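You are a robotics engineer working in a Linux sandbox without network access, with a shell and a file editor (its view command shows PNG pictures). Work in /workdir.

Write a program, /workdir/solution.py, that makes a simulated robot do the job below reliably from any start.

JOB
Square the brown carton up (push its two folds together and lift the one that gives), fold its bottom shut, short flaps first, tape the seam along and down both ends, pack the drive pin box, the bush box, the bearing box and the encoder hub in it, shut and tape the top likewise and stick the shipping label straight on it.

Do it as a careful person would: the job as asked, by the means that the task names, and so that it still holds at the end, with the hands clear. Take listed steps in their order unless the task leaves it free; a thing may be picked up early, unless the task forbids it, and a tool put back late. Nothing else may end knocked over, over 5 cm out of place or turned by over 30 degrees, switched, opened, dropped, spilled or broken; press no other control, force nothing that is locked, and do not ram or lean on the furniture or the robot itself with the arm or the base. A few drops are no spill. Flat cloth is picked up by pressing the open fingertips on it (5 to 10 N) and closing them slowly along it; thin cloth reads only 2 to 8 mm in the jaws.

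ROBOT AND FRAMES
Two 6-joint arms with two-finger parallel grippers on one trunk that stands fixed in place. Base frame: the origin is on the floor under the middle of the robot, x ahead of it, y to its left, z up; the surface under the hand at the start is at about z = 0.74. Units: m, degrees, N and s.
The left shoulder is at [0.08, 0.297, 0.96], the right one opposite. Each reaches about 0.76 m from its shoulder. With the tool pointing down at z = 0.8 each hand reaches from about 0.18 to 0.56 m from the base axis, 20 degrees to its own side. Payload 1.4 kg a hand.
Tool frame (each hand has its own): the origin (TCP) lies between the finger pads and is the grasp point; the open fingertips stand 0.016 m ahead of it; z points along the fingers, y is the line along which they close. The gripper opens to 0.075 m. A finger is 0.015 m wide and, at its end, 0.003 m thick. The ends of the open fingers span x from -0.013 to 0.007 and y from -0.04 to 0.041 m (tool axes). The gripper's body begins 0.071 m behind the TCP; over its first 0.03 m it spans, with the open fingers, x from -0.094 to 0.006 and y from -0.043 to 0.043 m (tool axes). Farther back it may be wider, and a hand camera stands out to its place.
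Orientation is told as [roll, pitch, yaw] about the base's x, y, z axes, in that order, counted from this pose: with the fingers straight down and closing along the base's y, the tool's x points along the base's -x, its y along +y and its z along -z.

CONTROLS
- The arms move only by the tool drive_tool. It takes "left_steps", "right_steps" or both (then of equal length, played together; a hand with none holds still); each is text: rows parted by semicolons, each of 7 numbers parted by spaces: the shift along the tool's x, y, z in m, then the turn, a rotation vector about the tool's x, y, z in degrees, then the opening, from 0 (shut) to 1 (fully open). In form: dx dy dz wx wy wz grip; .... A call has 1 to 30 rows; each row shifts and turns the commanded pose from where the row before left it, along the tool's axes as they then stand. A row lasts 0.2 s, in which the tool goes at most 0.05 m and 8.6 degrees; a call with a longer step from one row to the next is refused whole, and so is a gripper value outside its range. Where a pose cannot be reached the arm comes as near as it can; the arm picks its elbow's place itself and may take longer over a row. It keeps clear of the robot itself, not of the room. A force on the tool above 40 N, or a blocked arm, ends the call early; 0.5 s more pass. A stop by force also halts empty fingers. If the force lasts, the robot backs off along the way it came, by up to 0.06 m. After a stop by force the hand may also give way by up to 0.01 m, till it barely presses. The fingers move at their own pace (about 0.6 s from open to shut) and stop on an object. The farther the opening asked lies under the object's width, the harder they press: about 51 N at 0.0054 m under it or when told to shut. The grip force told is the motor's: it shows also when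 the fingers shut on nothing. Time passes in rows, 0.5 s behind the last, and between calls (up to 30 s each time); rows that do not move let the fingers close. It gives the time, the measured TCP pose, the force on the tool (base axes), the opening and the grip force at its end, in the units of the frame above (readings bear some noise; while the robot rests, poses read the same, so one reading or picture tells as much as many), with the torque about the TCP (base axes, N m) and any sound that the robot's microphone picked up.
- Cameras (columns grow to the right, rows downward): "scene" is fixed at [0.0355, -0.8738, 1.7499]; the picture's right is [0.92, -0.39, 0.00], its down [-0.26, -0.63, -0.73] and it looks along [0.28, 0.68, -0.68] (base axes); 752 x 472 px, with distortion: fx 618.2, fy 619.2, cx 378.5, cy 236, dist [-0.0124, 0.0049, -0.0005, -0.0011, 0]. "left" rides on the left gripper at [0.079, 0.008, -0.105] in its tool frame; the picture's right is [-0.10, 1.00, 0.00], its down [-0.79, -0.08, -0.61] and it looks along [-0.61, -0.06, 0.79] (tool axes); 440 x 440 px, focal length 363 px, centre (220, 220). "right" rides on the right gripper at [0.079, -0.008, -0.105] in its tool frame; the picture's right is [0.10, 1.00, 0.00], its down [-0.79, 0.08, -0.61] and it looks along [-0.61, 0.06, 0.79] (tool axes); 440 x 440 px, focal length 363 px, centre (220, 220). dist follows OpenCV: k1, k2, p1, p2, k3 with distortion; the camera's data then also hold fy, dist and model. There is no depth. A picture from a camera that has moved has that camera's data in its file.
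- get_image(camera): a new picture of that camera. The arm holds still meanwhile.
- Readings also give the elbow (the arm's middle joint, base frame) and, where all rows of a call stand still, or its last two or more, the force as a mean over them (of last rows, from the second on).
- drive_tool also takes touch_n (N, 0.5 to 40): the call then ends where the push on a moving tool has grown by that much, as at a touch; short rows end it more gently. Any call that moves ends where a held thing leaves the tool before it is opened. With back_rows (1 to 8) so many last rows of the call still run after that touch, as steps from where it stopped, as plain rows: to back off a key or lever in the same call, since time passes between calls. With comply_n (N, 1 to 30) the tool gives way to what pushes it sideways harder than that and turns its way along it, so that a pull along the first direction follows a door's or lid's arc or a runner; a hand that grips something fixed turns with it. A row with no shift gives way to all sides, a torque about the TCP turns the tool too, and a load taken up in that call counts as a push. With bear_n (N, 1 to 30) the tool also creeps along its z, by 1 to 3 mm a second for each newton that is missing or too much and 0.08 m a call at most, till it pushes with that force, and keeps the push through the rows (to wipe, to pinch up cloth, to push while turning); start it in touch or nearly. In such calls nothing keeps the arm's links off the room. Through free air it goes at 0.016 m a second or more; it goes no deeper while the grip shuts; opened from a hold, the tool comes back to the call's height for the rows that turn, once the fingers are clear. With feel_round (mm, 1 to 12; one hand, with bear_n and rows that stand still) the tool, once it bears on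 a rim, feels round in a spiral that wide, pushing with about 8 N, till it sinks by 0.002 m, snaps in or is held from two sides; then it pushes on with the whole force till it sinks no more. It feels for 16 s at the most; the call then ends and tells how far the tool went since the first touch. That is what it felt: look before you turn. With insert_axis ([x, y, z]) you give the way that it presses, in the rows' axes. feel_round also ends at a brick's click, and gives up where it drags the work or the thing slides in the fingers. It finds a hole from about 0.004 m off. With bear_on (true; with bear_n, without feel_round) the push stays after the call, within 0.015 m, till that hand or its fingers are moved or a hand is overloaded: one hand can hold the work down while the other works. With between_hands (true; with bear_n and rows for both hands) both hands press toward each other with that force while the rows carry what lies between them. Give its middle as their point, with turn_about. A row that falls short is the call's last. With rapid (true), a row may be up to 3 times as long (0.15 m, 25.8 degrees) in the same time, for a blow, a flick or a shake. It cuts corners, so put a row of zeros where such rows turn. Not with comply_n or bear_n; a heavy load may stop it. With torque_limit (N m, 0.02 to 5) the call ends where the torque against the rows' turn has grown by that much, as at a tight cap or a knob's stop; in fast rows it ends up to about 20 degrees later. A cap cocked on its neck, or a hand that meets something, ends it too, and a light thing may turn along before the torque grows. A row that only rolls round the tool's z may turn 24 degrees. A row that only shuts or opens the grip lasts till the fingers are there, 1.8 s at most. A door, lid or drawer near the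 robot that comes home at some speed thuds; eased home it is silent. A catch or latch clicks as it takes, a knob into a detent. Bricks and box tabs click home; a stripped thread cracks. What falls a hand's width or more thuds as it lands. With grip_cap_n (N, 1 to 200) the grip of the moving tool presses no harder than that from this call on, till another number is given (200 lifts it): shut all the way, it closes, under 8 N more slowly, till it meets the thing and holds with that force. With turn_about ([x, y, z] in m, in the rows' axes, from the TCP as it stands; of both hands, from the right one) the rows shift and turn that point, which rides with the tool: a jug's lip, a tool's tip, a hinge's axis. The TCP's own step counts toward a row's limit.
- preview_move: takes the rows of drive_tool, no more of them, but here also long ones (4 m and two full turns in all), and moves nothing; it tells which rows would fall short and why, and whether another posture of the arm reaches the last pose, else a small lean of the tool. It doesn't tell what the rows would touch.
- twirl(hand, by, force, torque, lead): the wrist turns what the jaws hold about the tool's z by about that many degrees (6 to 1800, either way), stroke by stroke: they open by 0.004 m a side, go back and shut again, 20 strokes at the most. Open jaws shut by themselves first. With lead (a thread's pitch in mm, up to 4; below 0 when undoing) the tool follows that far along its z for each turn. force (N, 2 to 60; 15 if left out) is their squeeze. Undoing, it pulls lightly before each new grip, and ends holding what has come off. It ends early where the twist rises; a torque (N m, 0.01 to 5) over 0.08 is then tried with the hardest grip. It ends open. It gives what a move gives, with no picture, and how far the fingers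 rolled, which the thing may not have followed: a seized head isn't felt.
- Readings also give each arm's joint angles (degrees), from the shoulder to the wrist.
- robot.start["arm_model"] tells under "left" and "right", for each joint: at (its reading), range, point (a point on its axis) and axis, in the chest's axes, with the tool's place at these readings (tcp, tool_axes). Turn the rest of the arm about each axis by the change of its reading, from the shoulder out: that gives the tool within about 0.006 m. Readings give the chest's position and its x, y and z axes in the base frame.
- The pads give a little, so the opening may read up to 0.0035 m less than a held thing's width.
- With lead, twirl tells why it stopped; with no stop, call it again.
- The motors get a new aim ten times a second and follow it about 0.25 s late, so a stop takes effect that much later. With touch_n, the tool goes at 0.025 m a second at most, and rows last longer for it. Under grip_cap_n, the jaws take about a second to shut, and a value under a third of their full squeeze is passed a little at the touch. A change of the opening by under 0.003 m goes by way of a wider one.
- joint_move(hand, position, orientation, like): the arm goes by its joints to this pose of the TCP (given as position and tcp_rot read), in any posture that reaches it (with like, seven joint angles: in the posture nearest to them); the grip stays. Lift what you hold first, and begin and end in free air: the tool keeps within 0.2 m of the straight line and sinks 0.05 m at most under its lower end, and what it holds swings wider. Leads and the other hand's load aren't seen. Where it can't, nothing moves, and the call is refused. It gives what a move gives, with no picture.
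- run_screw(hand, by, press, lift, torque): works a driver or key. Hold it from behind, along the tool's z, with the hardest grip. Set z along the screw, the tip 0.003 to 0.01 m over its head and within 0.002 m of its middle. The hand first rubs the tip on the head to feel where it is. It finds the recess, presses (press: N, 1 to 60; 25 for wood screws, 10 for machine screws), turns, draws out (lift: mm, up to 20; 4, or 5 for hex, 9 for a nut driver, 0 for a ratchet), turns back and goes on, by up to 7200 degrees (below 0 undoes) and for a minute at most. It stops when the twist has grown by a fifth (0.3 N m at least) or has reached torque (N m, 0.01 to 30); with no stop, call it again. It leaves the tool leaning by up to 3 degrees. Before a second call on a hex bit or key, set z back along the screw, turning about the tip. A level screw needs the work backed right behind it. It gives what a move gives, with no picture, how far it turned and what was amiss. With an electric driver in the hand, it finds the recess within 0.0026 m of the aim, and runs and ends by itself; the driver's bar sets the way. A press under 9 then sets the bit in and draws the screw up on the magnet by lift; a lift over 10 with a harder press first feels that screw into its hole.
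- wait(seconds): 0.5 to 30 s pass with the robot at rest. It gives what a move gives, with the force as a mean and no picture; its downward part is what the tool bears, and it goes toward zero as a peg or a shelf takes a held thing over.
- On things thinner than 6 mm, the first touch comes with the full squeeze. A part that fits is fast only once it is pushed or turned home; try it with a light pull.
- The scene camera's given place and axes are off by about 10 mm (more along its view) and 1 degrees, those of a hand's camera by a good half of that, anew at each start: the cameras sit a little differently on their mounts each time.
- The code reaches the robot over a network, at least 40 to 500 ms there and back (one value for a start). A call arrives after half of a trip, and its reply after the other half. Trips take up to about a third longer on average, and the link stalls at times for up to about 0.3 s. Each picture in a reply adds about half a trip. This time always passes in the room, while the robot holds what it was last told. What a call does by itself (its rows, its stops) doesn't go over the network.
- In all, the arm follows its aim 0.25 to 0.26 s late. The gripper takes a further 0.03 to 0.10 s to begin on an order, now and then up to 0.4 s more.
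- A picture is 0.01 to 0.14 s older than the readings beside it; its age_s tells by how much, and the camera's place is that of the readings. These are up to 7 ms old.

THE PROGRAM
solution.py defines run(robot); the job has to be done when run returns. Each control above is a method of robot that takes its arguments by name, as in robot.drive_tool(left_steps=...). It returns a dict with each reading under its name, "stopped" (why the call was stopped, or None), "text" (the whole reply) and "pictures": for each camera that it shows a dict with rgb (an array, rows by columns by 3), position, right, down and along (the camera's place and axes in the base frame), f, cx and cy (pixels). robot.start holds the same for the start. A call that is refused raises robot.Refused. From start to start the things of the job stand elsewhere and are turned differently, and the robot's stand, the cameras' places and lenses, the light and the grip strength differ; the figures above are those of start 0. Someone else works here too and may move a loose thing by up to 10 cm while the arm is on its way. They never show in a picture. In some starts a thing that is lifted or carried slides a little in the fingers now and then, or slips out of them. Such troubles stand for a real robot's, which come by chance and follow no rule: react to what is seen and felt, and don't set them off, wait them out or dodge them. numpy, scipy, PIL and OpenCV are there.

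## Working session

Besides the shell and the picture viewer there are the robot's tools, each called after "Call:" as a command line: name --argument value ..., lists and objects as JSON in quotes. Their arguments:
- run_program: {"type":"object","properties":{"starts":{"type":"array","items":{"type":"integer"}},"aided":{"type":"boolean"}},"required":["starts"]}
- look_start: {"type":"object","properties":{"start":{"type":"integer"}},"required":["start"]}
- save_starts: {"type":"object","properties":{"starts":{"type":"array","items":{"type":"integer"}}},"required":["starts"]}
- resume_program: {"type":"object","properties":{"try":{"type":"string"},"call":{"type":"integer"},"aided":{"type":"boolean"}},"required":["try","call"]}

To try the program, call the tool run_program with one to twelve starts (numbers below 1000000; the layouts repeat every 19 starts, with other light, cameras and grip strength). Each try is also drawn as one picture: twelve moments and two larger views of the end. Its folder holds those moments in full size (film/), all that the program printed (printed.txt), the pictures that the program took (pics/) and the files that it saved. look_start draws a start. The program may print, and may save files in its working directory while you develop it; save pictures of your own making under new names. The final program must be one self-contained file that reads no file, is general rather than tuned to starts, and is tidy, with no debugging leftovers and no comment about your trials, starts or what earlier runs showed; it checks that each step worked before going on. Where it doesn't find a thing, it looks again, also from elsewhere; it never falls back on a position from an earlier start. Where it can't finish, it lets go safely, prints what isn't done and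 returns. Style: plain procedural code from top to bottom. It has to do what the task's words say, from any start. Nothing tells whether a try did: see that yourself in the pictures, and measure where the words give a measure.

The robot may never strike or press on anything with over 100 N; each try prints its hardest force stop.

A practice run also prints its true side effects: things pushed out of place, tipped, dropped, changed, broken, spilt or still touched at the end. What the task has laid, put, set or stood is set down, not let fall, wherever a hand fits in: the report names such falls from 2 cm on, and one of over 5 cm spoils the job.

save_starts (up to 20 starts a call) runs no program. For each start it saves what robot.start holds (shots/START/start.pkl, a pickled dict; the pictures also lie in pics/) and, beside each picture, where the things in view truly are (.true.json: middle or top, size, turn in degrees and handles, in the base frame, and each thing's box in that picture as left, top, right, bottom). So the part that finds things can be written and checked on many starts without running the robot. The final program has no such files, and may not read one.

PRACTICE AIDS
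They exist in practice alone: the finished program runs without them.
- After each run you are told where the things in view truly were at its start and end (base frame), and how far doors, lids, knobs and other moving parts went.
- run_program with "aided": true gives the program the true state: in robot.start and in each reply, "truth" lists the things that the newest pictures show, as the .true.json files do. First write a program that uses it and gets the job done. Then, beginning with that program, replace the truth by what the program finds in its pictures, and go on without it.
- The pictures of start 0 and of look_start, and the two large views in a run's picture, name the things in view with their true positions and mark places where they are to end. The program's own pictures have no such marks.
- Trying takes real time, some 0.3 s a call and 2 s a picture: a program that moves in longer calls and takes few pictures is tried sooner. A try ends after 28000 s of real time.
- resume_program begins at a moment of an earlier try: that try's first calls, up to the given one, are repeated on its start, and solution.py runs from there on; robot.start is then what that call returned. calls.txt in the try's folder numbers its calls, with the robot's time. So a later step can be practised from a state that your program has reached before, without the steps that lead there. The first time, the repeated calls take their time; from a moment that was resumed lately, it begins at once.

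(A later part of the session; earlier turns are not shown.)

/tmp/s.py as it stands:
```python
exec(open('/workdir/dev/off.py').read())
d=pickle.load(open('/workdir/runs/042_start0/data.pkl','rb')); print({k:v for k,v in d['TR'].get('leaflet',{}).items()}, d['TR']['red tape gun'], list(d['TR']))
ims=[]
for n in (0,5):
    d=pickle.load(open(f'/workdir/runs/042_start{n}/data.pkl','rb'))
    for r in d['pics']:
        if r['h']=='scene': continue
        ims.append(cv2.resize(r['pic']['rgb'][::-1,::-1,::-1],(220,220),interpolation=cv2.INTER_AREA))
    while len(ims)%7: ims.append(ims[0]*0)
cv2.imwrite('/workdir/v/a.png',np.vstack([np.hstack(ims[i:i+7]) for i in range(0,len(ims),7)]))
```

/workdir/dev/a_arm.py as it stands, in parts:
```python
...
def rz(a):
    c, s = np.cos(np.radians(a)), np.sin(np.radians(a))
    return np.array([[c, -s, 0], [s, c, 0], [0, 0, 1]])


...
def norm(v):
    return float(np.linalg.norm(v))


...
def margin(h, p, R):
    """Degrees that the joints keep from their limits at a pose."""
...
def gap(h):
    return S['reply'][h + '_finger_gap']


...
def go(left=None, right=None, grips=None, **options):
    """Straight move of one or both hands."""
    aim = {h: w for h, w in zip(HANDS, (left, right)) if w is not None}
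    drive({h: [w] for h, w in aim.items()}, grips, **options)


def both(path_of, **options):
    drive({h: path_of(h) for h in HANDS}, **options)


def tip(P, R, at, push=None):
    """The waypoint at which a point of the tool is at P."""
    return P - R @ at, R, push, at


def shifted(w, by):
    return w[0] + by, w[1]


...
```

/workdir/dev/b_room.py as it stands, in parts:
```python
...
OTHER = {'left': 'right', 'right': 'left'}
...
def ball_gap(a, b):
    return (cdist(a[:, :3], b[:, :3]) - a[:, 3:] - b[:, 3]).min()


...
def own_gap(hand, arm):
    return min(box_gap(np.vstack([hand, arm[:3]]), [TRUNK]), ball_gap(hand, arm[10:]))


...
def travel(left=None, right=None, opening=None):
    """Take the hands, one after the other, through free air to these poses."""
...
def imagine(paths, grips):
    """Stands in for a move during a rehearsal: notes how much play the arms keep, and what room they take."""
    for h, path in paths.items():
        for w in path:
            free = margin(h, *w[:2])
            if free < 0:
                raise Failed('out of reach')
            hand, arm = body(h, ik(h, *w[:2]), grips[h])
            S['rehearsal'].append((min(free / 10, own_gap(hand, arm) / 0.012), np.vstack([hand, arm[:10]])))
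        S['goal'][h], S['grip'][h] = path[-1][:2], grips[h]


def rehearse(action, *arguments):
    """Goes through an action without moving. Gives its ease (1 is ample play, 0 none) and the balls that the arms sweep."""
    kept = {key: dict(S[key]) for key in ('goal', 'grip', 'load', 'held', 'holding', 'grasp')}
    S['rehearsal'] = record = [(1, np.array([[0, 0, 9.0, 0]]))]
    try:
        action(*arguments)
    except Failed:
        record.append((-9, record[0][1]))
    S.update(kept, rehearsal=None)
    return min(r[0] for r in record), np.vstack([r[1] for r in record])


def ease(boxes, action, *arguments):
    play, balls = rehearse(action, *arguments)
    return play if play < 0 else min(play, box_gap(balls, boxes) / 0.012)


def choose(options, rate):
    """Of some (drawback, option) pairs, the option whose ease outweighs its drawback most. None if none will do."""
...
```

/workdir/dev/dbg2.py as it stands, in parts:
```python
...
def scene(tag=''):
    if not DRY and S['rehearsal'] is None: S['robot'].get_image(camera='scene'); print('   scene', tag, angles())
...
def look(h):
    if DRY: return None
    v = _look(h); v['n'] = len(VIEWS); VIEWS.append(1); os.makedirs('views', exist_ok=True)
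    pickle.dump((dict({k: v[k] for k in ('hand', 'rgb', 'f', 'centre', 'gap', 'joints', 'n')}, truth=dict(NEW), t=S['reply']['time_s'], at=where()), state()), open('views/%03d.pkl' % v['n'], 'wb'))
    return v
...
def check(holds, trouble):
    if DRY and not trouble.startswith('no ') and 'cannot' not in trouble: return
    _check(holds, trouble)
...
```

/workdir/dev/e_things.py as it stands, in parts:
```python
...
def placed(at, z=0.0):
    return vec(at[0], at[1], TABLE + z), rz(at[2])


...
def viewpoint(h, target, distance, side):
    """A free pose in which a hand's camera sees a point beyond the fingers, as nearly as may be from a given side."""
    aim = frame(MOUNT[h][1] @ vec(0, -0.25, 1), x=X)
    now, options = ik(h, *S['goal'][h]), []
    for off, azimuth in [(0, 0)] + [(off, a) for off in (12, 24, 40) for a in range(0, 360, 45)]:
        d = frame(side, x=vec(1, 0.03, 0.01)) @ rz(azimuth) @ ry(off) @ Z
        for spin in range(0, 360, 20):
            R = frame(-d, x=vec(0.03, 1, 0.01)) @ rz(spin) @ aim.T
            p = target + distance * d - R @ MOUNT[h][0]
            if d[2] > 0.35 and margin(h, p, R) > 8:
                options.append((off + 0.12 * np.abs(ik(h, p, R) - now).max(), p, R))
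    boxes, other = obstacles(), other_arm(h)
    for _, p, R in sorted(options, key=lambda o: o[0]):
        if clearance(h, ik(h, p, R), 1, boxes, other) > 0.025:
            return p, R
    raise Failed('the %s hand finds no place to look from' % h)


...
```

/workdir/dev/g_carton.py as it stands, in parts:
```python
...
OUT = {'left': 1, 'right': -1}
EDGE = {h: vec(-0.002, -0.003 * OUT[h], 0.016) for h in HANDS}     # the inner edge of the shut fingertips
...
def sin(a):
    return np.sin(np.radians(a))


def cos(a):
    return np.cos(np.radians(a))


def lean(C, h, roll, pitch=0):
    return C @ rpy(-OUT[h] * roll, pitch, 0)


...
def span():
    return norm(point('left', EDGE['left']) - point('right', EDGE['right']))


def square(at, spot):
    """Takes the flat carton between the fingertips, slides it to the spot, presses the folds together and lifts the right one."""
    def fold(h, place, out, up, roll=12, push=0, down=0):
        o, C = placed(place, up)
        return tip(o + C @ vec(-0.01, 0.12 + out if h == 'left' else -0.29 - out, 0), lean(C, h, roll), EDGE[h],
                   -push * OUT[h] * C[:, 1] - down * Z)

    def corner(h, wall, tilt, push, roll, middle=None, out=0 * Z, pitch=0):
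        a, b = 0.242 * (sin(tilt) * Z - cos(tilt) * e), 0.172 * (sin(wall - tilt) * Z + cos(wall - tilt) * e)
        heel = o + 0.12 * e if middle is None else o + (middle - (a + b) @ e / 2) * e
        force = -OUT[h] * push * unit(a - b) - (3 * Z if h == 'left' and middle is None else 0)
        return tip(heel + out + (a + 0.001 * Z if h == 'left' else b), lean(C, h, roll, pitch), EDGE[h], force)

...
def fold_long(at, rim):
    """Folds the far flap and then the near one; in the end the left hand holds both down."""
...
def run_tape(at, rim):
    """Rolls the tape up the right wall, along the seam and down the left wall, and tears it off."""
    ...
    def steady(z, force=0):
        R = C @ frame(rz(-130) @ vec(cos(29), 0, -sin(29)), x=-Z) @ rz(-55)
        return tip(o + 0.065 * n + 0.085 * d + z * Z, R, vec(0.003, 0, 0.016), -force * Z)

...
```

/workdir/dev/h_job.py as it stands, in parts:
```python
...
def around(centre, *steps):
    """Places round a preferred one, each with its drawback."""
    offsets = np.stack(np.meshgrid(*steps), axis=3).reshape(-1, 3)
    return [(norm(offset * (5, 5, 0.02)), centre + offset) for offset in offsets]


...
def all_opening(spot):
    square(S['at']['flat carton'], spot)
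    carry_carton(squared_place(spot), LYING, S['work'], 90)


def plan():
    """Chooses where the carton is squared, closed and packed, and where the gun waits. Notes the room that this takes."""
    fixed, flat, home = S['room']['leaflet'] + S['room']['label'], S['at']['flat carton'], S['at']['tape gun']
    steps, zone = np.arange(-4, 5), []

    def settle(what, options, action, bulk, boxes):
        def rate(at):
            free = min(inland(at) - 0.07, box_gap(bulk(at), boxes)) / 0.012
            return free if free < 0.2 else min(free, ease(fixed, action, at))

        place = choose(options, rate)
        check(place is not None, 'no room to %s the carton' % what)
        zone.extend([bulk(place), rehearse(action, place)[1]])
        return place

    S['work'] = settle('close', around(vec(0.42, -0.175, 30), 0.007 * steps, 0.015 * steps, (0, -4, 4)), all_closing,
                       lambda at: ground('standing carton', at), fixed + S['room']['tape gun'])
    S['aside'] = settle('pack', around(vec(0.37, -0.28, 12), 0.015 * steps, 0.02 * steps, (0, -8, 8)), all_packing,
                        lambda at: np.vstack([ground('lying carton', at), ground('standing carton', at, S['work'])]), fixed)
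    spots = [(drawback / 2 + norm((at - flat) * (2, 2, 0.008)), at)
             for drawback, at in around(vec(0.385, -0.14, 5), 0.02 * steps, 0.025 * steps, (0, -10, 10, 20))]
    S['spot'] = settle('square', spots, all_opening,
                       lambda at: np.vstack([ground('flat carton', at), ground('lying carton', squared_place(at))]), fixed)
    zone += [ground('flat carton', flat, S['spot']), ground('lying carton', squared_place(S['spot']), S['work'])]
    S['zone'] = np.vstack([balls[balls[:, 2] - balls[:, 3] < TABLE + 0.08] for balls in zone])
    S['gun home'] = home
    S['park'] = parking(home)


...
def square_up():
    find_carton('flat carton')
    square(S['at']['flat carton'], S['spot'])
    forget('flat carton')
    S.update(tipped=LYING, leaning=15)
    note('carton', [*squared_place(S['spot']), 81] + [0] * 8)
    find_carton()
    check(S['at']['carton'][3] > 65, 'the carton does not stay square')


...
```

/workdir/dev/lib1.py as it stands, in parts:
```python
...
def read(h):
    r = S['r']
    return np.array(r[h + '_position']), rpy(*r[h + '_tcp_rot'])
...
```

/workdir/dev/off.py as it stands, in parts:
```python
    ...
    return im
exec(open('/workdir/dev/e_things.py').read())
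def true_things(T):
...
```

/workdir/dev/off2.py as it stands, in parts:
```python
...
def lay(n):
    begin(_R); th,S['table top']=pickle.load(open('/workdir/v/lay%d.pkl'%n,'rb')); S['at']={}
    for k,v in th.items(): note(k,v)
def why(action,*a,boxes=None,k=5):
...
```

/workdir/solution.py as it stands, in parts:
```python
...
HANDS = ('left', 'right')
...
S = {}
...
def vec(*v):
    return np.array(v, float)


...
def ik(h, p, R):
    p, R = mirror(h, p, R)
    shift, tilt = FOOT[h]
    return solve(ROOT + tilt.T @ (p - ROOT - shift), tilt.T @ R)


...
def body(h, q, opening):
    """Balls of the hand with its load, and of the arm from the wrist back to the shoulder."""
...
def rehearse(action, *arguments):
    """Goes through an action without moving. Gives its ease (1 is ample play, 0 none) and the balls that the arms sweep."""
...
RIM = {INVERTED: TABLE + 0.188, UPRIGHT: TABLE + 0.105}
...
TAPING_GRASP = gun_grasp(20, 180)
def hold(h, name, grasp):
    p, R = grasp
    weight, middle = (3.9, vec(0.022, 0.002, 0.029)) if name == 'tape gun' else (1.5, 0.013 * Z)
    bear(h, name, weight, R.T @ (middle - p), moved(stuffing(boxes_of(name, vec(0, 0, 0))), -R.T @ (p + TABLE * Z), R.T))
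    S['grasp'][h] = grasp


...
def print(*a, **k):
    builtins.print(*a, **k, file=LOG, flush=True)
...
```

```bash
cd /workdir; sed -n '1386p;1389,1390p' solution.py; cat > dev/t1.py <<'P'
exec(open('/workdir/dev/off2.py').read())
lay(16)
def im(paths,grips):
    loc=[f.lineno for f in traceback.extract_stack() if f.name=='run_tape']
    for k in range(len(list(paths.values())[0])):
        for h in paths: S['goal'][h],S['grip'][h]=paths[h][k][:2],grips[h]
        if loc:
            B={h:body(h,ik(h,*S['goal'][h]),S['grip'][h]) for h in HANDS}; a,b=(np.vstack(B[h]) for h in HANDS); d=cdist(a[:,:3],b[:,:3])-a[:,3:]-b[:,3]; i,j=np.unravel_index(d.argmin(),d.shape)
            nm=lambda h,i:('arm%d'%(i-len(B[h][0])) if i>=len(B[h][0]) else 'jaw' if i<56 else 'palm%d'%(i-56) if i<78 else 'held')
            if d.min()<.02: print('  ',loc,int(d.min()*1000),nm('left',i),nm('right',j))
old=imagine; imagine=im
for at in [(.395,-.19,31),(.42,-.175,30)]:
  for rim in RIM.values():
    print(at,rim)
    def f(at): fold_long(at,rim); hold('right','tape gun',TAPING_GRASP); run_tape(at,rim)
    rehearse(f,vec(*at))
imagine=old
for n in (6,9,10,13,14,15,18):
    lay(n); S['work']=vec(.42,-.175,30); print(n,S['at']['flat carton'],why(all_opening,vec(.385,-.16,0),k=4))
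P
OMP_NUM_THREADS=1 timeout 200 python3 dev/t1.py;  grep -n "" dev/g_carton.py | sed -n '46,64p' | cut -c1-90
```

```text
        roll(0.004, (s, 0.009, 40, 0, 0.8))
    roll(0.005, (s + 0.006, -0.002, 39), (s + 0.006, -0.014, 38))
    roll(0.006, (s + 0.004, -0.016, 38, -2))
(0.395, -0.19, 31) 0.9279999999999999
(0.395, -0.19, 31) 0.845
(0.42, -0.175, 30) 0.9279999999999999
   [212] 17 arm3 held
   [212] 18 arm3 held
   [215] 1 arm3 held
(0.42, -0.175, 30) 0.845
6 [ 0.384 -0.249 14.   ] -9 square:52 r unreach | -1.11 square:68 l label | -0.97 square:67 l label | -0.53 square:63 l label
9 [ 0.458 -0.188 18.   ] -9 square:52 r unreach | -9 square:53 r unreach | -9 square:54 r unreach | -0.76 square:56 r J3=17 z0.76
10 [ 0.414 -0.123 -9.   ] -0.55 square:54 l label | -0.31 square:53 l label | -0.11 square:69 l label | 0.03 square:63 l label
13 [ 0.424 -0.209  0.   ] -9 square:52 l unreach | -9 square:54 l unreach | 0.57 square:53 l J3=31 z0.77 | 0.71 square:67 r J4=81 z0.89
14 [ 0.436 -0.189 -7.   ] -9 square:52 l unreach | -9 square:53 l unreach | -9 square:54 l unreach | 0.71 square:67 r J4=81 z0.89
15 [ 0.347 -0.217 30.   ] -9 square:52 r unreach | -9 square:53 r unreach | -9 square:54 r unreach | 0.71 square:67 r J4=81 z0.89
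18 [  0.434  -0.199 -23.   ] -9 square:52 l unreach | -9 square:53 l unreach | -9 square:54 l unreach | -9 square:56 l unreach
46:        a, b = 0.242 * (sin(tilt) * Z - cos(tilt) * e), 0.172 * (sin(wall - tilt) * Z +
47:        heel = o + 0.12 * e if middle is None else o + (middle - (a + b) @ e / 2) * e
48:        force = -OUT[h] * push * unit(a - b) - (3 * Z if h == 'left' and middle is None
49:        return tip(heel + out + (a + 0.001 * Z if h == 'left' else b), lean(C, h, roll,
50:
51:    level, roll = {'left': 0.001, 'right': 0.005}, {'left': 5, 'right': 12}
52:    travel(*(fold(h, at, 0.014, 0.07, roll[h]) for h in HANDS), opening=0)
53:    both(lambda h: [fold(h, at, 0.014, 0.014, roll[h])], step=0.025)
54:    both(lambda h: [fold(h, at, 0.014, level[h], roll[h]), fold(h, at, 0, level[h], rol
55:    check(0.4 < span() < 0.425, 'the fingertips missed the folds')
56:    both(lambda h: [fold(h, at + t * (spot - at), 0, level[h], roll[h] + t * (12 - roll
57:    go(fold('left', spot, 0, 0, 12, 23, 4), fold('right', spot, 0, 0.005, 12, 23), step
58:    flat = span()
59:    go(right=fold('right', spot, -0.003, 0.035, 12, 23), step=0.005)
60:    C = rz(spot[2])
61:    o, e = placed(spot)[0] - 0.01 * C[:, 0], -C[:, 1]
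62:    go(corner('left', 14, 0, 7, 12), corner('right', 14, 0, 7, 14), step=0.012)
63:    go(corner('left', 40, 0, 5, 14), corner('right', 40, 0, 5, 25), step=0.015)
64:    check(flat - 0.04 < span() < flat - 0.006, 'the fold did not give')
```

```bash
cd /workdir; cat > dev/t1.py <<'P'
exec(open('/workdir/dev/off2.py').read())
lay(16); src=open('/workdir/dev/g_carton.py').read()
def im(paths,grips):
    loc=[f.lineno for f in traceback.extract_stack() if f.name=='run_tape']
    for k in range(len(list(paths.values())[0])):
        for h in paths: S['goal'][h],S['grip'][h]=paths[h][k][:2],grips[h]
        if loc and 203<loc[0]<220:
            m=margin('left',*S['goal']['left']); W[1]=min(W[1],m)
            if m<0: continue
            B={h:body(h,ik(h,*S['goal'][h]),S['grip'][h]) for h in HANDS}; a,b=(np.vstack(B[h]) for h in HANDS); d=cdist(a[:,:3],b[:,:3])-a[:,3:]-b[:,3]; i,j=np.unravel_index(d.argmin(),d.shape)
            nm=lambda h,i:('arm%d'%(i-len(B[h][0])) if i>=len(B[h][0]) else 'jaw' if i<56 else 'palm%d'%(i-56) if i<78 else 'held')
            W[0]=min(W[0],(int(d.min()*1000),nm('left',i),nm('right',j)))
            W[2]=min(W[2],a[:,2].min())
imagine=im
for az,dip,sp in [(130,29,55),(140,29,55),(150,29,55),(140,40,55),(130,40,55),(120,29,55),(110,29,55),(140,20,55)]:
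  exec(compile(src.replace("rz(-130) @ vec(cos(29), 0, -sin(29)), x=-Z) @ rz(-55)",f"rz(-{az}) @ vec(cos({dip}), 0, -sin({dip})), x=-Z) @ rz(-{sp})"),'g_carton','exec')); o=[]
  for at in [(.405,-.2,30),(.42,-.175,30),(.43,-.16,30),(.42,-.175,26),(.42,-.175,34)]:
    W=[(999,),99,9]
    for rim in RIM.values():
        def f(at): fold_long(at,rim); hold('right','tape gun',TAPING_GRASP); run_tape(at,rim)
        rehearse(f,vec(*at))
    o.append('%s m%.0f'%(' '.join(map(str,W[0])),W[1]))
  print(az,dip,sp,' | '.join(o))
P
OMP_NUM_THREADS=1 timeout 200 python3 dev/t1.py
```

```text
130 29 55 16 arm3 held m22 | 1 arm3 held m22 | -9 arm3 held m22 | -26 arm3 held m19 | 27 arm3 held m22
140 29 55 -2 arm3 held m6 | -15 arm3 held m-99 | -22 arm3 held m-99 | 213 arm3 arm0 m-99 | 2 arm3 held m22
150 29 55 242 arm3 arm0 m-99 | 225 arm3 arm0 m-99 | 216 arm3 arm0 m-99 | 213 arm3 arm0 m-99 | 10 arm10 held m-99
140 40 55 -3 arm3 held m-99 | -20 arm3 held m-99 | -30 arm3 held m-99 | 213 arm3 arm0 m-99 | -8 arm3 held m1
130 40 55 -3 arm3 held m21 | -19 arm3 held m18 | -29 arm3 held m14 | -37 arm3 held m-99 | 9 arm3 held m22
120 29 55 27 palm21 held m22 | 23 arm7 held m22 | 17 arm3 jaw m22 | 1 arm3 jaw m22 | 27 palm21 held m22
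110 29 55 0 palm21 held m22 | 0 palm21 held m22 | 0 palm21 held m22 | 0 palm21 held m22 | 0 palm21 held m22
140 20 55 3 arm3 held m20 | -9 arm3 held m13 | -18 arm3 held m1 | -22 arm3 held m-99 | 11 arm3 held m20
```

```bash
cd /workdir; python3 - <<'P'
s=open('dev/g_carton.py').read()
s=s.replace("rz(-130) @ vec(cos(29)","rz(-121) @ vec(cos(29)")
a=s.index("def square(at, spot):"); b=s.index("    def corner(")
s=s[:a]+'''def fold(h, at, out, up, roll=12, pitch=0, push=0, down=0):
    """The shut fingertips beside the flat carton's fold."""
    o, C = placed(at, up + 0.008 * abs(sin(pitch)))
    return tip(o + C @ vec(-0.01, 0.12 + out if h == 'left' else -0.29 - out, 0), lean(C, h, roll, pitch), EDGE[h],
               -push * OUT[h] * C[:, 1] - down * Z)


def fold_posture(h, at):
    """The roll and pitch with which a hand gets at its fold."""
    options = [(abs(roll - 10) / 150 + abs(pitch) / 100, (roll, pitch)) for roll in (2, 10, 20, 30) for pitch in (0, -15, -30, -45)]
    fixed = S['room']['leaflet'] + S['room']['label']
    posture = choose(options, lambda o: ease(fixed, drive, {h: [fold(h, at, 0.014, 0.05, *o), fold(h, at, 0, 0, *o)]}, {h: 0}))
    check(posture is not None, 'the %s hand cannot get at its fold' % h)
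    return vec(*posture)


def square(at, postures, spot):
    """Takes the flat carton between the fingertips, slides it to the spot, presses the folds together and lifts the right one."""
'''+s[b:]
a=s.index("    level, roll = {'left': 0.001"); b=s.index("    C = rz(spot[2])\n")
s=s[:a]+'''    level = {'left': 0.001, 'right': 0.005}
    travel(*(fold(h, at, 0.014, 0.05, *postures[h]) for h in HANDS), opening=0)
    both(lambda h: [fold(h, at, 0.014, 0.014, *postures[h])], step=0.02)
    both(lambda h: [fold(h, at, 0.014, level[h], *postures[h]), fold(h, at, 0, level[h], *postures[h], 7)], step=0.008)
    check(0.4 < span() < 0.425, 'the fingertips missed the folds')
    both(lambda h: [fold(h, at + t * (spot - at), 0, level[h], *(postures[h] + t * ((12, 0) - postures[h])), 7)
                    for t in np.linspace(0.2, 1, 5)], step=0.01, swing=2.5)
    go(fold('left', spot, 0, 0, push=23, down=4), fold('right', spot, 0, 0.005, push=23), step=0.007)
    flat = span()
    go(right=fold('right', spot, -0.003, 0.035, push=23), step=0.005)
'''+s[b:]
open('dev/g_carton.py','w').write(s)
s=open('dev/h_job.py').read()
s=s.replace("square(S['at']['flat carton'], spot)","square(S['at']['flat carton'], S['postures'], spot)")
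s=s.replace("    spots = [(drawback / 2 + norm((at - flat) * (2, 2, 0.008)), at)","    S['postures'] = {h: fold_posture(h, flat) for h in HANDS}\n    spots = [(drawback + norm((at - flat) * (2, 2, 0.008)), at)")
s=s.replace("    square(S['at']['flat carton'], S['spot'])","    flat = S['at']['flat carton']\n    square(flat, {h: fold_posture(h, flat) for h in HANDS}, S['spot'])")
s=s.replace("around(vec(0.385, -0.14, 5), 0.02 * steps, 0.025 * steps, (0, -10, 10, 20))","around(vec(0.38, -0.13, 5), 0.015 * steps, 0.025 * steps, (0, -10, 10, 20))")
open('dev/h_job.py','w').write(s)
s=open('dev/b_room.py').read()
s=s.replace("""            S['rehearsal'].append((min(free / 10, own_gap(hand, arm) / 0.012), np.vstack([hand, arm[:10]])))
""","""            room, o = own_gap(hand, arm), OTHER[h]
            if S['holding'][h]:
                room = min(room, ball_gap(hand, np.vstack(body(o, ik(o, *S['goal'][o]), S['grip'][o]))) - 0.005)
            S['rehearsal'].append((min(free / 10, room / 0.012), np.vstack([hand, arm[:10]])))
""")
s=s.replace("""    S['rehearsal'] = record = [(1, np.array([[0, 0, 9.0, 0]]))]
""","""    S['rehearsal'] = record = [(1, np.array([[0, 0, 9.0, 0]]))]
""")
open('dev/b_room.py','w').write(s)
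s=open('dev/e_things.py').read()
s=s.replace("[(off, a) for off in (12, 24, 40) for a","[(off, a) for off in (12, 24, 40, 55) for a")
open('dev/e_things.py','w').write(s)
P
./B dev/dbg2.py;  time ./DD 0 1 2 3 4 5 6 7 8 9 10 11 12 13 14 15 16 17 18 | grep -v "^Not done"
```

```text
0 PLAN 1s work [ 0.42  -0.175 30.   ] aside [ 0.37 -0.28 12.  ] spot [ 0.38  -0.105  5.   ] park [ 0.35 -0.62 35.  ] flat [ 0.345 -0.048 19.   ] clear []
1 PLAN 2s work [ 0.42  -0.175 30.   ] aside [ 0.37 -0.28 12.  ] spot [ 0.335 -0.13   5.   ] park [ 0.35 -0.62 35.  ] flat [ 0.339 -0.113  4.   ] clear ['encoder hub']
2 PLAN 2s work [ 0.42  -0.175 30.   ] aside [ 0.37 -0.28 12.  ] spot [ 0.35  -0.105  5.   ] park [ 0.35 -0.62 35.  ] flat [ 0.375 -0.115  0.   ] clear ['encoder hub']
3 PLAN 1s work [ 0.42  -0.175 30.   ] aside [ 0.37 -0.28 12.  ] spot [ 0.38  -0.105  5.   ] park [ 0.38 -0.62 35.  ] flat [ 0.475 -0.065  0.   ] clear ['encoder hub']
HIT reach_down:1085 {'left encoder hub': 0}
pack: the left hand cannot get at the drive pin box
4 PLAN 1s work [ 0.42  -0.175 30.   ] aside [ 0.37 -0.28 12.  ] spot [ 0.365 -0.105  5.   ] park [ 0.35 -0.62 35.  ] flat [ 0.344 -0.111 24.   ] clear ['bearing box', 'encoder hub']
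5 PLAN 4s work [ 0.42  -0.175 30.   ] aside [ 0.37 -0.28 12.  ] spot [ 0.35  -0.155 -5.   ] park [ 0.35 -0.62 35.  ] flat [  0.35   -0.175 -12.   ] clear ['encoder hub']
MARGIN rest:887 right [24.246 12.542 81.522 85.536 90.193 24.943]
6 PLAN 5s work [ 0.42  -0.175 30.   ] aside [ 0.37 -0.28 12.  ] spot [ 0.335 -0.18  -5.   ] park [ 0.35 -0.65 35.  ] flat [ 0.384 -0.249 14.   ] clear ['bearing box', 'encoder hub']
square up: the right hand finds no place to look from
7 PLAN 31s work [ 0.406 -0.205 30.   ] aside [ 0.37 -0.28 12.  ] spot [ 0.35  -0.155  5.   ] park [ 0.35 -0.62 35.  ] flat [  0.335  -0.154 -11.   ] clear []
8 PLAN 1s work [ 0.42  -0.175 30.   ] aside [ 0.37 -0.28 12.  ] spot [ 0.38  -0.105  5.   ] park [ 0.35 -0.65 35.  ] flat [ 0.405 -0.19   2.   ] clear ['bush box', 'encoder hub']
9 PLAN 1s work [ 0.42  -0.175 30.   ] aside [ 0.37 -0.28 12.  ] spot [ 0.38  -0.105  5.   ] park [ 0.38 -0.62 35.  ] flat [ 0.458 -0.188 18.   ] clear ['bush box', 'bearing box', 'encoder hub']
HIT reach_down:1085 {'left encoder hub': 0}
10 make room: no room to square the carton
11 PLAN 2s work [ 0.42  -0.175 30.   ] aside [ 0.37 -0.28 12.  ] spot [ 0.365 -0.105  5.   ] park [ 0.35 -0.62 35.  ] flat [ 0.425 -0.165  0.   ] clear ['bearing box', 'encoder hub']
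12 PLAN 3s work [ 0.42  -0.175 30.   ] aside [ 0.37 -0.28 12.  ] spot [ 0.32 -0.18 -5.  ] park [ 0.35 -0.62 35.  ] flat [ 0.286 -0.189  1.   ] clear []
square up: the right hand finds no place to look from
13 PLAN 2s work [ 0.42  -0.175 30.   ] aside [ 0.37 -0.28 12.  ] spot [ 0.38  -0.105  5.   ] park [ 0.38 -0.65 25.  ] flat [ 0.424 -0.209  0.   ] clear ['bearing box', 'encoder hub']
14 PLAN 1s work [ 0.42  -0.175 30.   ] aside [ 0.37 -0.28 12.  ] spot [ 0.38  -0.105  5.   ] park [ 0.38 -0.62 35.  ] flat [ 0.436 -0.189 -7.   ] clear ['bearing box', 'encoder hub']
15 PLAN 3s work [ 0.413 -0.19  30.   ] aside [ 0.37 -0.28 12.  ] spot [ 0.335 -0.13   5.   ] park [ 0.35 -0.65 35.  ] flat [ 0.347 -0.217 30.   ] clear ['bush box', 'bearing box']
16 PLAN 2s work [ 0.42  -0.175 30.   ] aside [ 0.37 -0.28 12.  ] spot [ 0.35  -0.105  5.   ] park [ 0.35 -0.62 35.  ] flat [ 0.375 -0.115  0.   ] clear ['bearing box', 'encoder hub']
17 PLAN 5s work [ 0.42  -0.175 30.   ] aside [ 0.37 -0.28 12.  ] spot [ 0.38 -0.13  5.  ] park [ 0.35 -0.62 35.  ] flat [ 0.411 -0.102  4.   ] clear []
18 PLAN 6s work [ 0.42  -0.175 30.   ] aside [ 0.37 -0.28 12.  ] spot [ 0.335 -0.18  -5.   ] park [ 0.38 -0.62 35.  ] flat [  0.434  -0.199 -23.   ] clear ['encoder hub']
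square up: the right hand finds no place to look from
real	2m50.817s
user	5m35.292s
sys	0m2.624s
```

```bash
cd /workdir; cat > dev/x1.py <<'P'
_lift = lift
def lift(h, height):
    _lift(h, height); look(h); print('   gap %.4f' % gap(h))
_lay = lay_label
def lay_label(at):
    if S['rehearsal'] is None: look('left'); scene('label up')
    _lay(at)
_let_go = let_go
def let_go(h, w):
    _let_go(h, w)
    if not DRY and h == 'right' and w[0][1] > -0.4 and w[0][1] < -0.2: go(right=shifted(w, 0.1 * Z)); look(h)
_span = span
def span():
    s = _span()
    if S['rehearsal'] is None: print('   span %.3f' % s)
    return s
_lag = lag
def lag(h, w):
    s = _lag(h, w)
    if S['rehearsal'] is None: print('   lag', h, (s * 1000).round()); scene()
    return s
_run_tape = run_tape
def run_tape(at, rim):
    if S['rehearsal'] is None: scene('before tape')
    _run_tape(at, rim)
P
./B dev/dbg2.py dev/x1.py; ./D 16
```

```text
16 PLAN 2s work [ 0.42  -0.175 30.   ] aside [ 0.37 -0.28 12.  ] spot [ 0.35  -0.105  5.   ] park [ 0.35 -0.62 35.  ] flat [ 0.375 -0.115  0.   ] clear ['bearing box', 'encoder hub']
   gap 0.0000
   gap 0.0000
   span 0.345
   span 0.224
   span 0.355
   lag left [ -4.  40. -47.]
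   lag right [-12. -21. -20.]
   gap 0.0000
   gap 0.0000
   gap 0.0000
   gap 0.0000
   gap 0.0000
   gap 0.0000
   gap 0.0000
   gap 0.0000
   gap 0.0000
   lag left [ -6.  41. -46.]
   lag right [-13. -22. -19.]
   gap 0.0000
END t1237 cpu17
```

Call:
run_program --starts '[16,0,9,17]' --aided true

```text
start 16: the program ran to its end; ended at 302 s after 160 calls; force stops 0; side effects: none; picture: runs/044_start16/film.png
truly, at the start (base frame, m): brown carton middle [0.375, -0.115, 0.742], turned -90.0 degrees; drive pin box middle [0.316, 0.285, 0.755], turned 128.0 degrees; brown carton inside top [0.33, -0.115, 0.828], turned -90.0 degrees; bush box middle [0.241, 0.154, 0.755], turned -159.0 degrees; bearing box middle [0.274, 0.041, 0.75], turned -92.0 degrees; encoder hub middle [0.36, 0.08, 0.753], turned -90.0 degrees; shipping label middle [0.49, 0.13, 0.815], turned -90.0 degrees; brown carton front bottom flap middle [0.281, -0.115, 0.742], turned to 0.0 degrees (shut 90.0, open 0.0); brown carton left bottom flap middle [0.285, -0.08, 0.749], turned to 0.0 degrees (shut 90.0, open 0.0); brown carton left wall middle [0.375, -0.08, 0.749], turned to 2.0 degrees (shut 90.0, open 0.0); brown carton back bottom flap middle [0.281, -0.285, 0.752], turned to 0.0 degrees (shut 90.0, open 0.0); brown carton back wall middle [0.375, -0.285, 0.752], turned to 178.0 degrees (shut 90.0, open 0.0); brown carton left top flap middle [0.465, -0.08, 0.749], turned to 0.0 degrees (shut 90.0, open 0.0); brown carton front top flap middle [0.469, -0.115, 0.742], turned to 0.0 degrees (shut 90.0, open 0.0); label feeder middle [0.516, 0.13, 0.777], turned -90.0 degrees; brown carton right bottom flap middle [0.285, -0.32, 0.745], turned to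 -0.0 degrees (shut 90.0, open 0.0)
truly, at the end (base frame, m): brown carton middle [0.362, -0.12, 0.742], turned -84.0 degrees; drive pin box middle [0.316, 0.285, 0.755], turned 128.0 degrees; brown carton inside top [0.318, -0.124, 0.828], turned -84.0 degrees; bush box middle [0.241, 0.154, 0.755], turned -159.0 degrees; encoder hub middle [0.36, 0.08, 0.753], turned -90.0 degrees; shipping label middle [0.49, 0.13, 0.815], turned -90.0 degrees; red tape gun middle [0.353, -0.618, 0.769], turned 35.0 degrees; brown carton right bottom flap middle [0.295, -0.333, 0.745], turned to 0.0 degrees (shut 90.0, open 0.0); brown carton back bottom flap middle [0.288, -0.299, 0.751], turned to 0.3 degrees (shut 90.0, open 0.0); brown carton right wall middle [0.385, -0.324, 0.745], turned to 2.0 degrees (shut 90.0, open 0.0); brown carton back wall middle [0.381, -0.288, 0.752], turned to 178.0 degrees (shut 90.0, open 0.0); brown carton right top flap middle [0.474, -0.314, 0.745], turned to 0.2 degrees (shut 90.0, open 0.0); brown carton back top flap middle [0.474, -0.278, 0.751], turned to 0.2 degrees (shut 90.0, open 0.0); label feeder middle [0.516, 0.13, 0.777], turned -90.0 degrees; brown carton front bottom flap middle [0.269, -0.13, 0.742], turned to 0.6 degrees (shut 90.0, open 0.0)
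truly, parts that move: brown carton front bottom flap turns from 90 (shut) to 0 (open) degrees: 0 at the start, 0 to 0.9 on the way, 0.6 at the end; brown carton left bottom flap turns from 90 (shut) to 0 (open) degrees: 0 at the start, -0.6 to 0 on the way, -0.3 at the end; brown carton left wall turns from 90 (shut) to 0 (open) degrees: 2 at the start, 2 to 16.8 on the way, 2 at the end; brown carton back bottom flap turns from 90 (shut) to 0 (open) degrees: 0 at the start, -0.1 to 0.4 on the way, 0.3 at the end; brown carton back wall turns from 90 (shut) to 0 (open) degrees: 178 at the start, 163.2 to 178 on the way, 178 at the end; brown carton left top flap turns from 90 (shut) to 0 (open) degrees: 0 at the start, -0.2 to 0.1 on the way, 0.1 at the end; brown carton front top flap turns from 90 (shut) to 0 (open) degrees: 0 at the start, 0 to 0.5 on the way, 0.3 at the end; brown carton right bottom flap turns from 90 (shut) to 0 (open) degrees: -0 at the start, -0 to 0.4 on the way, 0 at the end

start 0: the program ran to its end; ended at 349 s after 158 calls; force stops 0; side effects: none; picture: runs/044_start0/film.png
truly, at the start (base frame, m): brown carton middle [0.345, -0.048, 0.742], turned -71.0 degrees; drive pin box middle [0.302, 0.175, 0.755], turned -6.0 degrees; brown carton inside top [0.303, -0.063, 0.828], turned -71.0 degrees; bush box middle [0.252, 0.314, 0.755], turned -110.0 degrees; bearing box middle [0.332, 0.352, 0.75], turned -7.0 degrees; encoder hub middle [0.418, 0.201, 0.753], turned -116.0 degrees; shipping label middle [0.508, 0.146, 0.815], turned -85.0 degrees; brown carton left bottom flap middle [0.249, -0.045, 0.749], turned to 0.0 degrees (shut 90.0, open 0.0); brown carton left wall middle [0.334, -0.015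, 0.749], turned to 2.0 degrees (shut 90.0, open 0.0); brown carton front bottom flap middle [0.257, -0.079, 0.742], turned to 0.0 degrees (shut 90.0, open 0.0); brown carton left top flap middle [0.419, 0.014, 0.749], turned to 0.0 degrees (shut 90.0, open 0.0); brown carton front top flap middle [0.434, -0.017, 0.742], turned to 0.0 degrees (shut 90.0, open 0.0); brown carton back bottom flap middle [0.313, -0.24, 0.752], turned to 0.0 degrees (shut 90.0, open 0.0); brown carton back wall middle [0.401, -0.209, 0.752], turned to 178.0 degrees (shut 90.0, open 0.0); label feeder middle [0.533, 0.148, 0.777], turned -85.0 degrees; brown carton right bottom flap middle [0.328, -0.272, 0.745], turned to -0.0 degrees (shut 90.0, open 0.0)
truly, at the end (base frame, m): brown carton middle [0.341, -0.217, 0.876], turned -60.0 degrees; bush box middle [0.252, 0.314, 0.755], turned -110.0 degrees; bearing box middle [0.332, 0.352, 0.75], turned -7.0 degrees; shipping label middle [0.508, 0.146, 0.815], turned -85.0 degrees; brown carton front bottom flap middle [0.341, -0.217, 0.97], turned to 0.1 degrees (shut 90.0, open 0.0); brown carton right bottom flap middle [0.479, -0.282, 0.966], turned to -0.0 degrees (shut 90.0, open 0.0); brown carton right wall middle [0.479, -0.282, 0.876], turned to 87.6 degrees (shut 90.0, open 0.0); brown carton back bottom flap middle [0.494, -0.136, 0.97], turned to 0.1 degrees (shut 90.0, open 0.0); brown carton front top flap middle [0.341, -0.217, 0.783], turned to 0.0 degrees (shut 90.0, open 0.0); brown carton left bottom flap middle [0.356, -0.071, 0.966], turned to 0.0 degrees (shut 90.0, open 0.0); brown carton right top flap middle [0.479, -0.282, 0.787], turned to -0.0 degrees (shut 90.0, open 0.0); brown carton back wall middle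 [0.494, -0.136, 0.876], turned to 92.4 degrees (shut 90.0, open 0.0); brown carton left wall middle [0.356, -0.071, 0.876], turned to 87.6 degrees (shut 90.0, open 0.0); brown carton back top flap middle [0.494, -0.136, 0.783], turned to 0.8 degrees (shut 90.0, open 0.0); brown carton left top flap middle [0.356, -0.071, 0.787], turned to -0.1 degrees (shut 90.0, open 0.0); leaflet middle [0.689, -0.194, 0.873], turned -90.0 degrees
truly, parts that move: brown carton left bottom flap turns from 90 (shut) to 0 (open) degrees: 0 at the start, 0 to 0 on the way, 0 at the end; brown carton left wall turns from 90 (shut) to 0 (open) degrees: 2 at the start, 2 to 135 on the way, 87.6 at the end; brown carton front bottom flap turns from 90 (shut) to 0 (open) degrees: 0 at the start, 0 to 0.1 on the way, 0.1 at the end; brown carton left top flap turns from 90 (shut) to 0 (open) degrees: 0 at the start, -0.1 to 0 on the way, -0.1 at the end; brown carton front top flap turns from 90 (shut) to 0 (open) degrees: 0 at the start, 0 to 0.4 on the way, 0 at the end; brown carton back bottom flap turns from 90 (shut) to 0 (open) degrees: 0 at the start, 0 to 0.1 on the way, 0.1 at the end; brown carton back wall turns from 90 (shut) to 0 (open) degrees: 178 at the start, 45 to 178 on the way, 92.4 at the end; brown carton right bottom flap turns from 90 (shut) to 0 (open) degrees: -0 at the start, -0 to -0 on the way, -0 at the end

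start 9: the program ran to its end; ended at 1033 s after 503 calls; force stops 1, the hardest at 48 N; side effects: none; picture: runs/044_start9/film.png
truly, at the start (base frame, m): brown carton middle [0.458, -0.188, 0.742], turned -72.0 degrees; drive pin box middle [0.495, 0.177, 0.755], turned 110.0 degrees; brown carton inside top [0.415, -0.202, 0.828], turned -72.0 degrees; bush box middle [0.348, 0.096, 0.755], turned 70.0 degrees; bearing box middle [0.334, -0.011, 0.75], turned 98.0 degrees; encoder hub middle [0.46, 0.035, 0.753], turned 165.0 degrees; shipping label middle [0.62, 0.073, 0.815], turned -113.0 degrees; brown carton left bottom flap middle [0.361, -0.183, 0.749], turned to 0.0 degrees (shut 90.0, open 0.0); brown carton front bottom flap middle [0.369, -0.217, 0.742], turned to 0.0 degrees (shut 90.0, open 0.0); brown carton left wall middle [0.446, -0.154, 0.749], turned to 2.0 degrees (shut 90.0, open 0.0); brown carton left top flap middle [0.532, -0.126, 0.749], turned to 0.0 degrees (shut 90.0, open 0.0); brown carton back bottom flap middle [0.422, -0.378, 0.752], turned to 0.0 degrees (shut 90.0, open 0.0); brown carton front top flap middle [0.547, -0.158, 0.742], turned to 0.0 degrees (shut 90.0, open 0.0); brown carton back wall middle [0.511, -0.349, 0.752], turned to 178.0 degrees (shut 90.0, open 0.0); brown carton right bottom flap middle [0.437, -0.411, 0.745], turned to -0.0 degrees (shut 90.0, open 0.0); brown carton right wall middle [0.522, -0.382, 0.745], turned to 2.0 degrees (shut 90.0, open 0.0)
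truly, at the end (base frame, m): brown carton middle [0.326, -0.198, 0.876], turned -37.0 degrees; drive pin box middle [0.495, 0.177, 0.755], turned 110.0 degrees; brown carton inside top [0.378, -0.129, 0.921], turned -37.0 degrees; bearing box middle [0.461, 0.099, 0.75], turned 52.0 degrees; shipping label middle [0.62, 0.073, 0.815], turned -113.0 degrees; red tape gun middle [0.379, -0.619, 0.769], turned 35.0 degrees; brown carton front bottom flap middle [0.326, -0.199, 0.97], turned to -0.9 degrees (shut 90.0, open 0.0); brown carton right bottom flap middle [0.475, -0.203, 0.966], turned to 4.7 degrees (shut 90.0, open 0.0); brown carton right wall middle [0.478, -0.205, 0.876], turned to 87.7 degrees (shut 90.0, open 0.0); brown carton front top flap middle [0.327, -0.197, 0.783], turned to 1.3 degrees (shut 90.0, open 0.0); brown carton right top flap middle [0.477, -0.204, 0.787], turned to 1.0 degrees (shut 90.0, open 0.0); brown carton left bottom flap middle [0.317, -0.084, 0.916], turned to 99.5 degrees (shut 90.0, open 0.0); brown carton back bottom flap middle [0.458, -0.035, 0.95], turned to -57.4 degrees (shut 90.0, open 0.0); brown carton left wall middle [0.284, -0.057, 0.876], turned to 87.7 degrees (shut 90.0, open 0.0)
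truly, parts that move: brown carton left bottom flap turns from 90 (shut) to 0 (open) degrees: 0 at the start, 0 to 163.4 on the way, 99.5 at the end; brown carton front bottom flap turns from 90 (shut) to 0 (open) degrees: 0 at the start, -9.4 to 2.3 on the way, -0.9 at the end; brown carton left wall turns from 90 (shut) to 0 (open) degrees: 2 at the start, 2 to 135 on the way, 87.7 at the end; brown carton left top flap turns from 90 (shut) to 0 (open) degrees: 0 at the start, -0.1 to 10.2 on the way, 0.2 at the end; brown carton back bottom flap turns from 90 (shut) to 0 (open) degrees: 0 at the start, -97.9 to 1 on the way, -57.4 at the end; brown carton front top flap turns from 90 (shut) to 0 (open) degrees: 0 at the start, -1.3 to 1.6 on the way, 1.3 at the end; brown carton back wall turns from 90 (shut) to 0 (open) degrees: 178 at the start, 45 to 178 on the way, 92.3 at the end; brown carton right bottom flap turns from 90 (shut) to 0 (open) degrees: -0 at the start, -0.6 to 9.9 on the way, 4.7 at the end

start 17: the program ran to its end; ended at 298 s after 140 calls; force stops 0; side effects: none; picture: runs/044_start17/film.png
truly, at the start (base frame, m): brown carton middle [0.411, -0.102, 0.742], turned -86.0 degrees; drive pin box middle [0.411, 0.305, 0.755], turned -95.0 degrees; brown carton inside top [0.367, -0.106, 0.828], turned -86.0 degrees; bush box middle [0.275, 0.236, 0.755], turned -113.0 degrees; bearing box middle [0.386, 0.222, 0.75], turned 4.0 degrees; encoder hub middle [0.341, 0.132, 0.753], turned 79.0 degrees; shipping label middle [0.491, 0.16, 0.815], turned -99.0 degrees; brown carton left bottom flap middle [0.319, -0.074, 0.749], turned to 0.0 degrees (shut 90.0, open 0.0); brown carton front bottom flap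 middle [0.318, -0.109, 0.742], turned to 0.0 degrees (shut 90.0, open 0.0); brown carton left wall middle [0.409, -0.067, 0.749], turned to 2.0 degrees (shut 90.0, open 0.0); brown carton left top flap middle [0.499, -0.061, 0.749], turned to 0.0 degrees (shut 90.0, open 0.0); brown carton back bottom flap middle [0.33, -0.279, 0.752], turned to 0.0 degrees (shut 90.0, open 0.0); brown carton front top flap middle [0.505, -0.096, 0.742], turned to 0.0 degrees (shut 90.0, open 0.0); label feeder middle [0.517, 0.156, 0.777], turned -99.0 degrees; brown carton back wall middle [0.424, -0.272, 0.752], turned to 178.0 degrees (shut 90.0, open 0.0); brown carton right bottom flap middle [0.337, -0.314, 0.745], turned to -0.0 degrees (shut 90.0, open 0.0)
truly, at the end (base frame, m): brown carton middle [0.378, -0.09, 0.742], turned -83.0 degrees; drive pin box middle [0.411, 0.305, 0.755], turned -95.0 degrees; brown carton inside top [0.333, -0.096, 0.828], turned -83.0 degrees; bearing box middle [0.386, 0.222, 0.75], turned 4.0 degrees; encoder hub middle [0.341, 0.132, 0.753], turned 79.0 degrees; shipping label middle [0.491, 0.16, 0.815], turned -99.0 degrees; red tape gun middle [0.35, -0.621, 0.769], turned 35.0 degrees; brown carton right bottom flap middle [0.314, -0.304, 0.749], turned to -0.0 degrees (shut 90.0, open 0.0); brown carton back bottom flap middle [0.306, -0.27, 0.76], turned to 0.4 degrees (shut 90.0, open 0.0); brown carton right wall middle [0.404, -0.293, 0.749], turned to 5.1 degrees (shut 90.0, open 0.0); brown carton back wall middle [0.399, -0.258, 0.761], turned to 174.9 degrees (shut 90.0, open 0.0); brown carton right top flap middle [0.493, -0.282, 0.749], turned to 0.1 degrees (shut 90.0, open 0.0); label feeder middle [0.517, 0.156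, 0.777], turned -99.0 degrees; brown carton back top flap middle [0.492, -0.246, 0.761], turned to 0.3 degrees (shut 90.0, open 0.0)
truly, parts that move: brown carton left bottom flap turns from 90 (shut) to 0 (open) degrees: 0 at the start, -0.6 to 0 on the way, -0.4 at the end; brown carton front bottom flap turns from 90 (shut) to 0 (open) degrees: 0 at the start, 0 to 0.7 on the way, 0.6 at the end; brown carton left wall turns from 90 (shut) to 0 (open) degrees: 2 at the start, 2 to 34 on the way, 5.1 at the end; brown carton left top flap turns from 90 (shut) to 0 (open) degrees: 0 at the start, -0.3 to 0 on the way, -0.2 at the end; brown carton back bottom flap turns from 90 (shut) to 0 (open) degrees: 0 at the start, 0 to 0.4 on the way, 0.4 at the end; brown carton front top flap turns from 90 (shut) to 0 (open) degrees: 0 at the start, 0 to 0.7 on the way, 0.7 at the end; brown carton back wall turns from 90 (shut) to 0 (open) degrees: 178 at the start, 146 to 178 on the way, 174.9 at the end; brown carton right bottom flap turns from 90 (shut) to 0 (open) degrees: -0 at the start, -0 to -0 on the way, -0 at the end
```

```bash
cd /workdir; for n in 16 0 17; do echo "--- $n"; cut -c1-220 runs/044_start$n/log.txt; done
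```

```text
--- 16
== survey t0 cpu1 call 0
   scene  wall 2 bot 0,0,0,0 top 0,0,0,0
   ck 1 call 64
== make_room t134 cpu16 call 64
PLAN 1s work [ 0.42  -0.175 30.   ] aside [ 0.37 -0.28 12.  ] spot [ 0.365 -0.13   5.   ] park [ 0.35 -0.62 35.  ] flat [ 0.372 -0.115 -0.099] clear ['bearing box']
== clear_away drive pin box t134 cpu17 call 64
== clear_away bush box t134 cpu17 call 64
== clear_away encoder hub t134 cpu17 call 64
== clear_away bearing box t134 cpu17 call 64
   see bearing box [19] ok [ 0.269  0.04  -2.558] moved (-1,-0,-1) err (-5,-1,-1) 91/0
   gap 0.0513
   see bearing box [21] ok [ 0.349  0.182 -2.316] moved (-1,2,-0) err (-4,-0,-0) 94/0
== shift_gun [ 0.35 -0.62 35.  ] t164 cpu17 call 85
   see tape gun [22] ok [ 0.391 -0.512  5.025] moved (1,1,1) err (-3,1,0) 72/15
   see tape gun [23] ok [ 0.352 -0.617 34.803] moved (2,3,-0) err (-1,1,-0) 69/14
   scene  wall 2 bot 0,0,0,0 top 0,0,0,0
   ck 2 call 103
== square_up t186 cpu18 call 103
   see flat carton [24, 25] ok [ 0.371 -0.115  0.24 ] moved (-1,0,0) err (-4,-0,0) 423/1
   span 0.404
   span 0.406
   span 0.405
square up: the fold did not give
   see flat carton [26, 27] ok [ 0.36  -0.119  5.622] moved (-11,-4,5) err (-5,-0,1) 372/1
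   span 0.405
   span 0.406
   span 0.405
square up: the fold did not give
   see flat carton [28, 29] ok [ 0.357 -0.119  7.472] moved (-3,-0,2) err (-4,-0,0) 380/1
   span 0.405
   span 0.406
   span 0.403
square up: the fold did not give
Not done: square the carton up; turn its bottom up; fold the short bottom flaps; shut and tape the bottom; lay the carton on its side; stand it upright; pack the drive pin box; pack the bush box; pack the bearing box; pa
END t302 cpu20
--- 0
== survey t0 cpu1 call 0
   scene  wall 2 bot 0,0,0,0 top 0,0,0,0
   ck 1 call 64
== make_room t137 cpu15 call 64
PLAN 1s work [ 0.42  -0.175 30.   ] aside [ 0.37 -0.28 12.  ] spot [ 0.365 -0.105  5.   ] park [ 0.35 -0.62 35.  ] flat [ 0.341 -0.047 19.657] clear []
== clear_away bearing box t137 cpu17 call 64
== clear_away bush box t137 cpu17 call 64
== clear_away encoder hub t137 cpu17 call 64
== clear_away drive pin box t137 cpu17 call 64
== shift_gun [ 0.35 -0.62 35.  ] t141 cpu17 call 65
   see tape gun [19] ok [ 0.389 -0.429 23.137] moved (-0,-0,1) err (-3,2,0) 71/13
   see tape gun [20] ok [ 0.351 -0.619 34.556] moved (1,1,-0) err (1,2,-0) 78/12
   scene  wall 2 bot 0,0,0,0 top 0,0,0,0
   ck 2 call 83
== square_up t166 cpu17 call 83
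   see flat carton [21, 22] ok [ 0.341 -0.05  20.211] moved (-1,-2,1) err (-4,-2,1) 247/55
   span 0.407
   span 0.407
   span 0.401
square up: the fold did not give
   see flat carton [23, 24] ok [ 0.363 -0.099  6.526] moved (22,-50,-14) err (-3,2,1) 186/2
   span 0.405
   span 0.406
   span 0.385
   see carton [25, 26] ok [ 0.372 -0.2    5.786] moved (-1,-8,1) err (-4,-8,-0) 262/54 [76, 1, -1, 0, 3, 0, 0, 0, -2] wall 77 bot 0,0,0,0 top -0,0,0,0
   scene  wall 77 bot 0,0,0,0 top -0,0,0,0
   ck 3 call 131
== move_carton work 180 t275 cpu19 call 131
   see carton [27, 28] NO [ 0.42  -0.175 30.   ] moved (0,0,0) err (3,2,0) 99/239 [76, 1, -1, 0, 3, 0, 0, 0, -2] wall 88 bot 0,0,0,0 top -0,0,0,1
  >> call 150 look_at:909 left hand out of reach, approached as far as the arm can: row 17 (row 17: the arm would meet the robot's body; short by 0.013 m and 2.0 degrees)
move carton: a move fell short
  >> call 153 withdraw:1563 left hand out of reach, approached as far as the arm can: row 1 (row 1: the arm would meet the robot's body; short by 0.011 m and 0.0 degrees)
it found no way there; nothing moved
Not done: turn its bottom up; fold the short bottom flaps; shut and tape the bottom; lay the carton on its side; stand it upright; pack the drive pin box; pack the bush box; pack the bearing box; pack the encoder hub; br
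  >> call 156 withdraw:1563 left hand out of reach, approached as far as the arm can: row 1 (row 1: the arm would meet the robot's body; short by 0.013 m and 0.0 degrees)
The hands stay where they are: a move fell short
END t349 cpu22
--- 17
== survey t0 cpu1 call 0
   scene  wall 2 bot 0,0,0,0 top 0,0,0,0
   ck 1 call 64
== make_room t138 cpu15 call 64
PLAN 5s work [ 0.42  -0.175 30.   ] aside [ 0.37 -0.28 12.  ] spot [ 0.38  -0.105  5.   ] park [ 0.35 -0.62 35.  ] flat [ 0.411 -0.104  3.957] clear []
== clear_away drive pin box t138 cpu20 call 64
== clear_away bush box t138 cpu20 call 64
== clear_away bearing box t138 cpu20 call 64
== clear_away encoder hub t138 cpu20 call 64
== shift_gun [ 0.35 -0.62 35.  ] t146 cpu20 call 65
   see tape gun [19] ok [ 0.462 -0.493 19.352] moved (4,2,-0) err (2,-0,-1) 71/15
   see tape gun [20] ok [ 0.351 -0.62  34.078] moved (1,-0,-1) err (1,1,-1) 69/13
   scene  wall 2 bot 0,0,0,0 top 0,0,0,0
   ck 2 call 83
== square_up t170 cpu20 call 83
   see flat carton [21, 22] ok [ 0.412 -0.105  3.97 ] moved (1,-1,0) err (1,-3,-0) 392/2
   span 0.404
   span 0.406
   span 0.405
square up: the fold did not give
   see flat carton [23, 24] ok [ 0.377 -0.08   4.523] moved (-35,25,1) err (0,-2,-0) 410/9
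   span 0.405
   span 0.407
   span 0.406
square up: the fold did not give
   see flat carton [25, 26] ok [ 0.373 -0.099  6.372] moved (-4,-19,2) err (-2,-0,0) 163/0
   span 0.405
   span 0.407
   span 0.403
square up: the fold did not give
Not done: square the carton up; turn its bottom up; fold the short bottom flaps; shut and tape the bottom; lay the carton on its side; stand it upright; pack the drive pin box; pack the bush box; pack the bearing box; pa
END t298 cpu23
```

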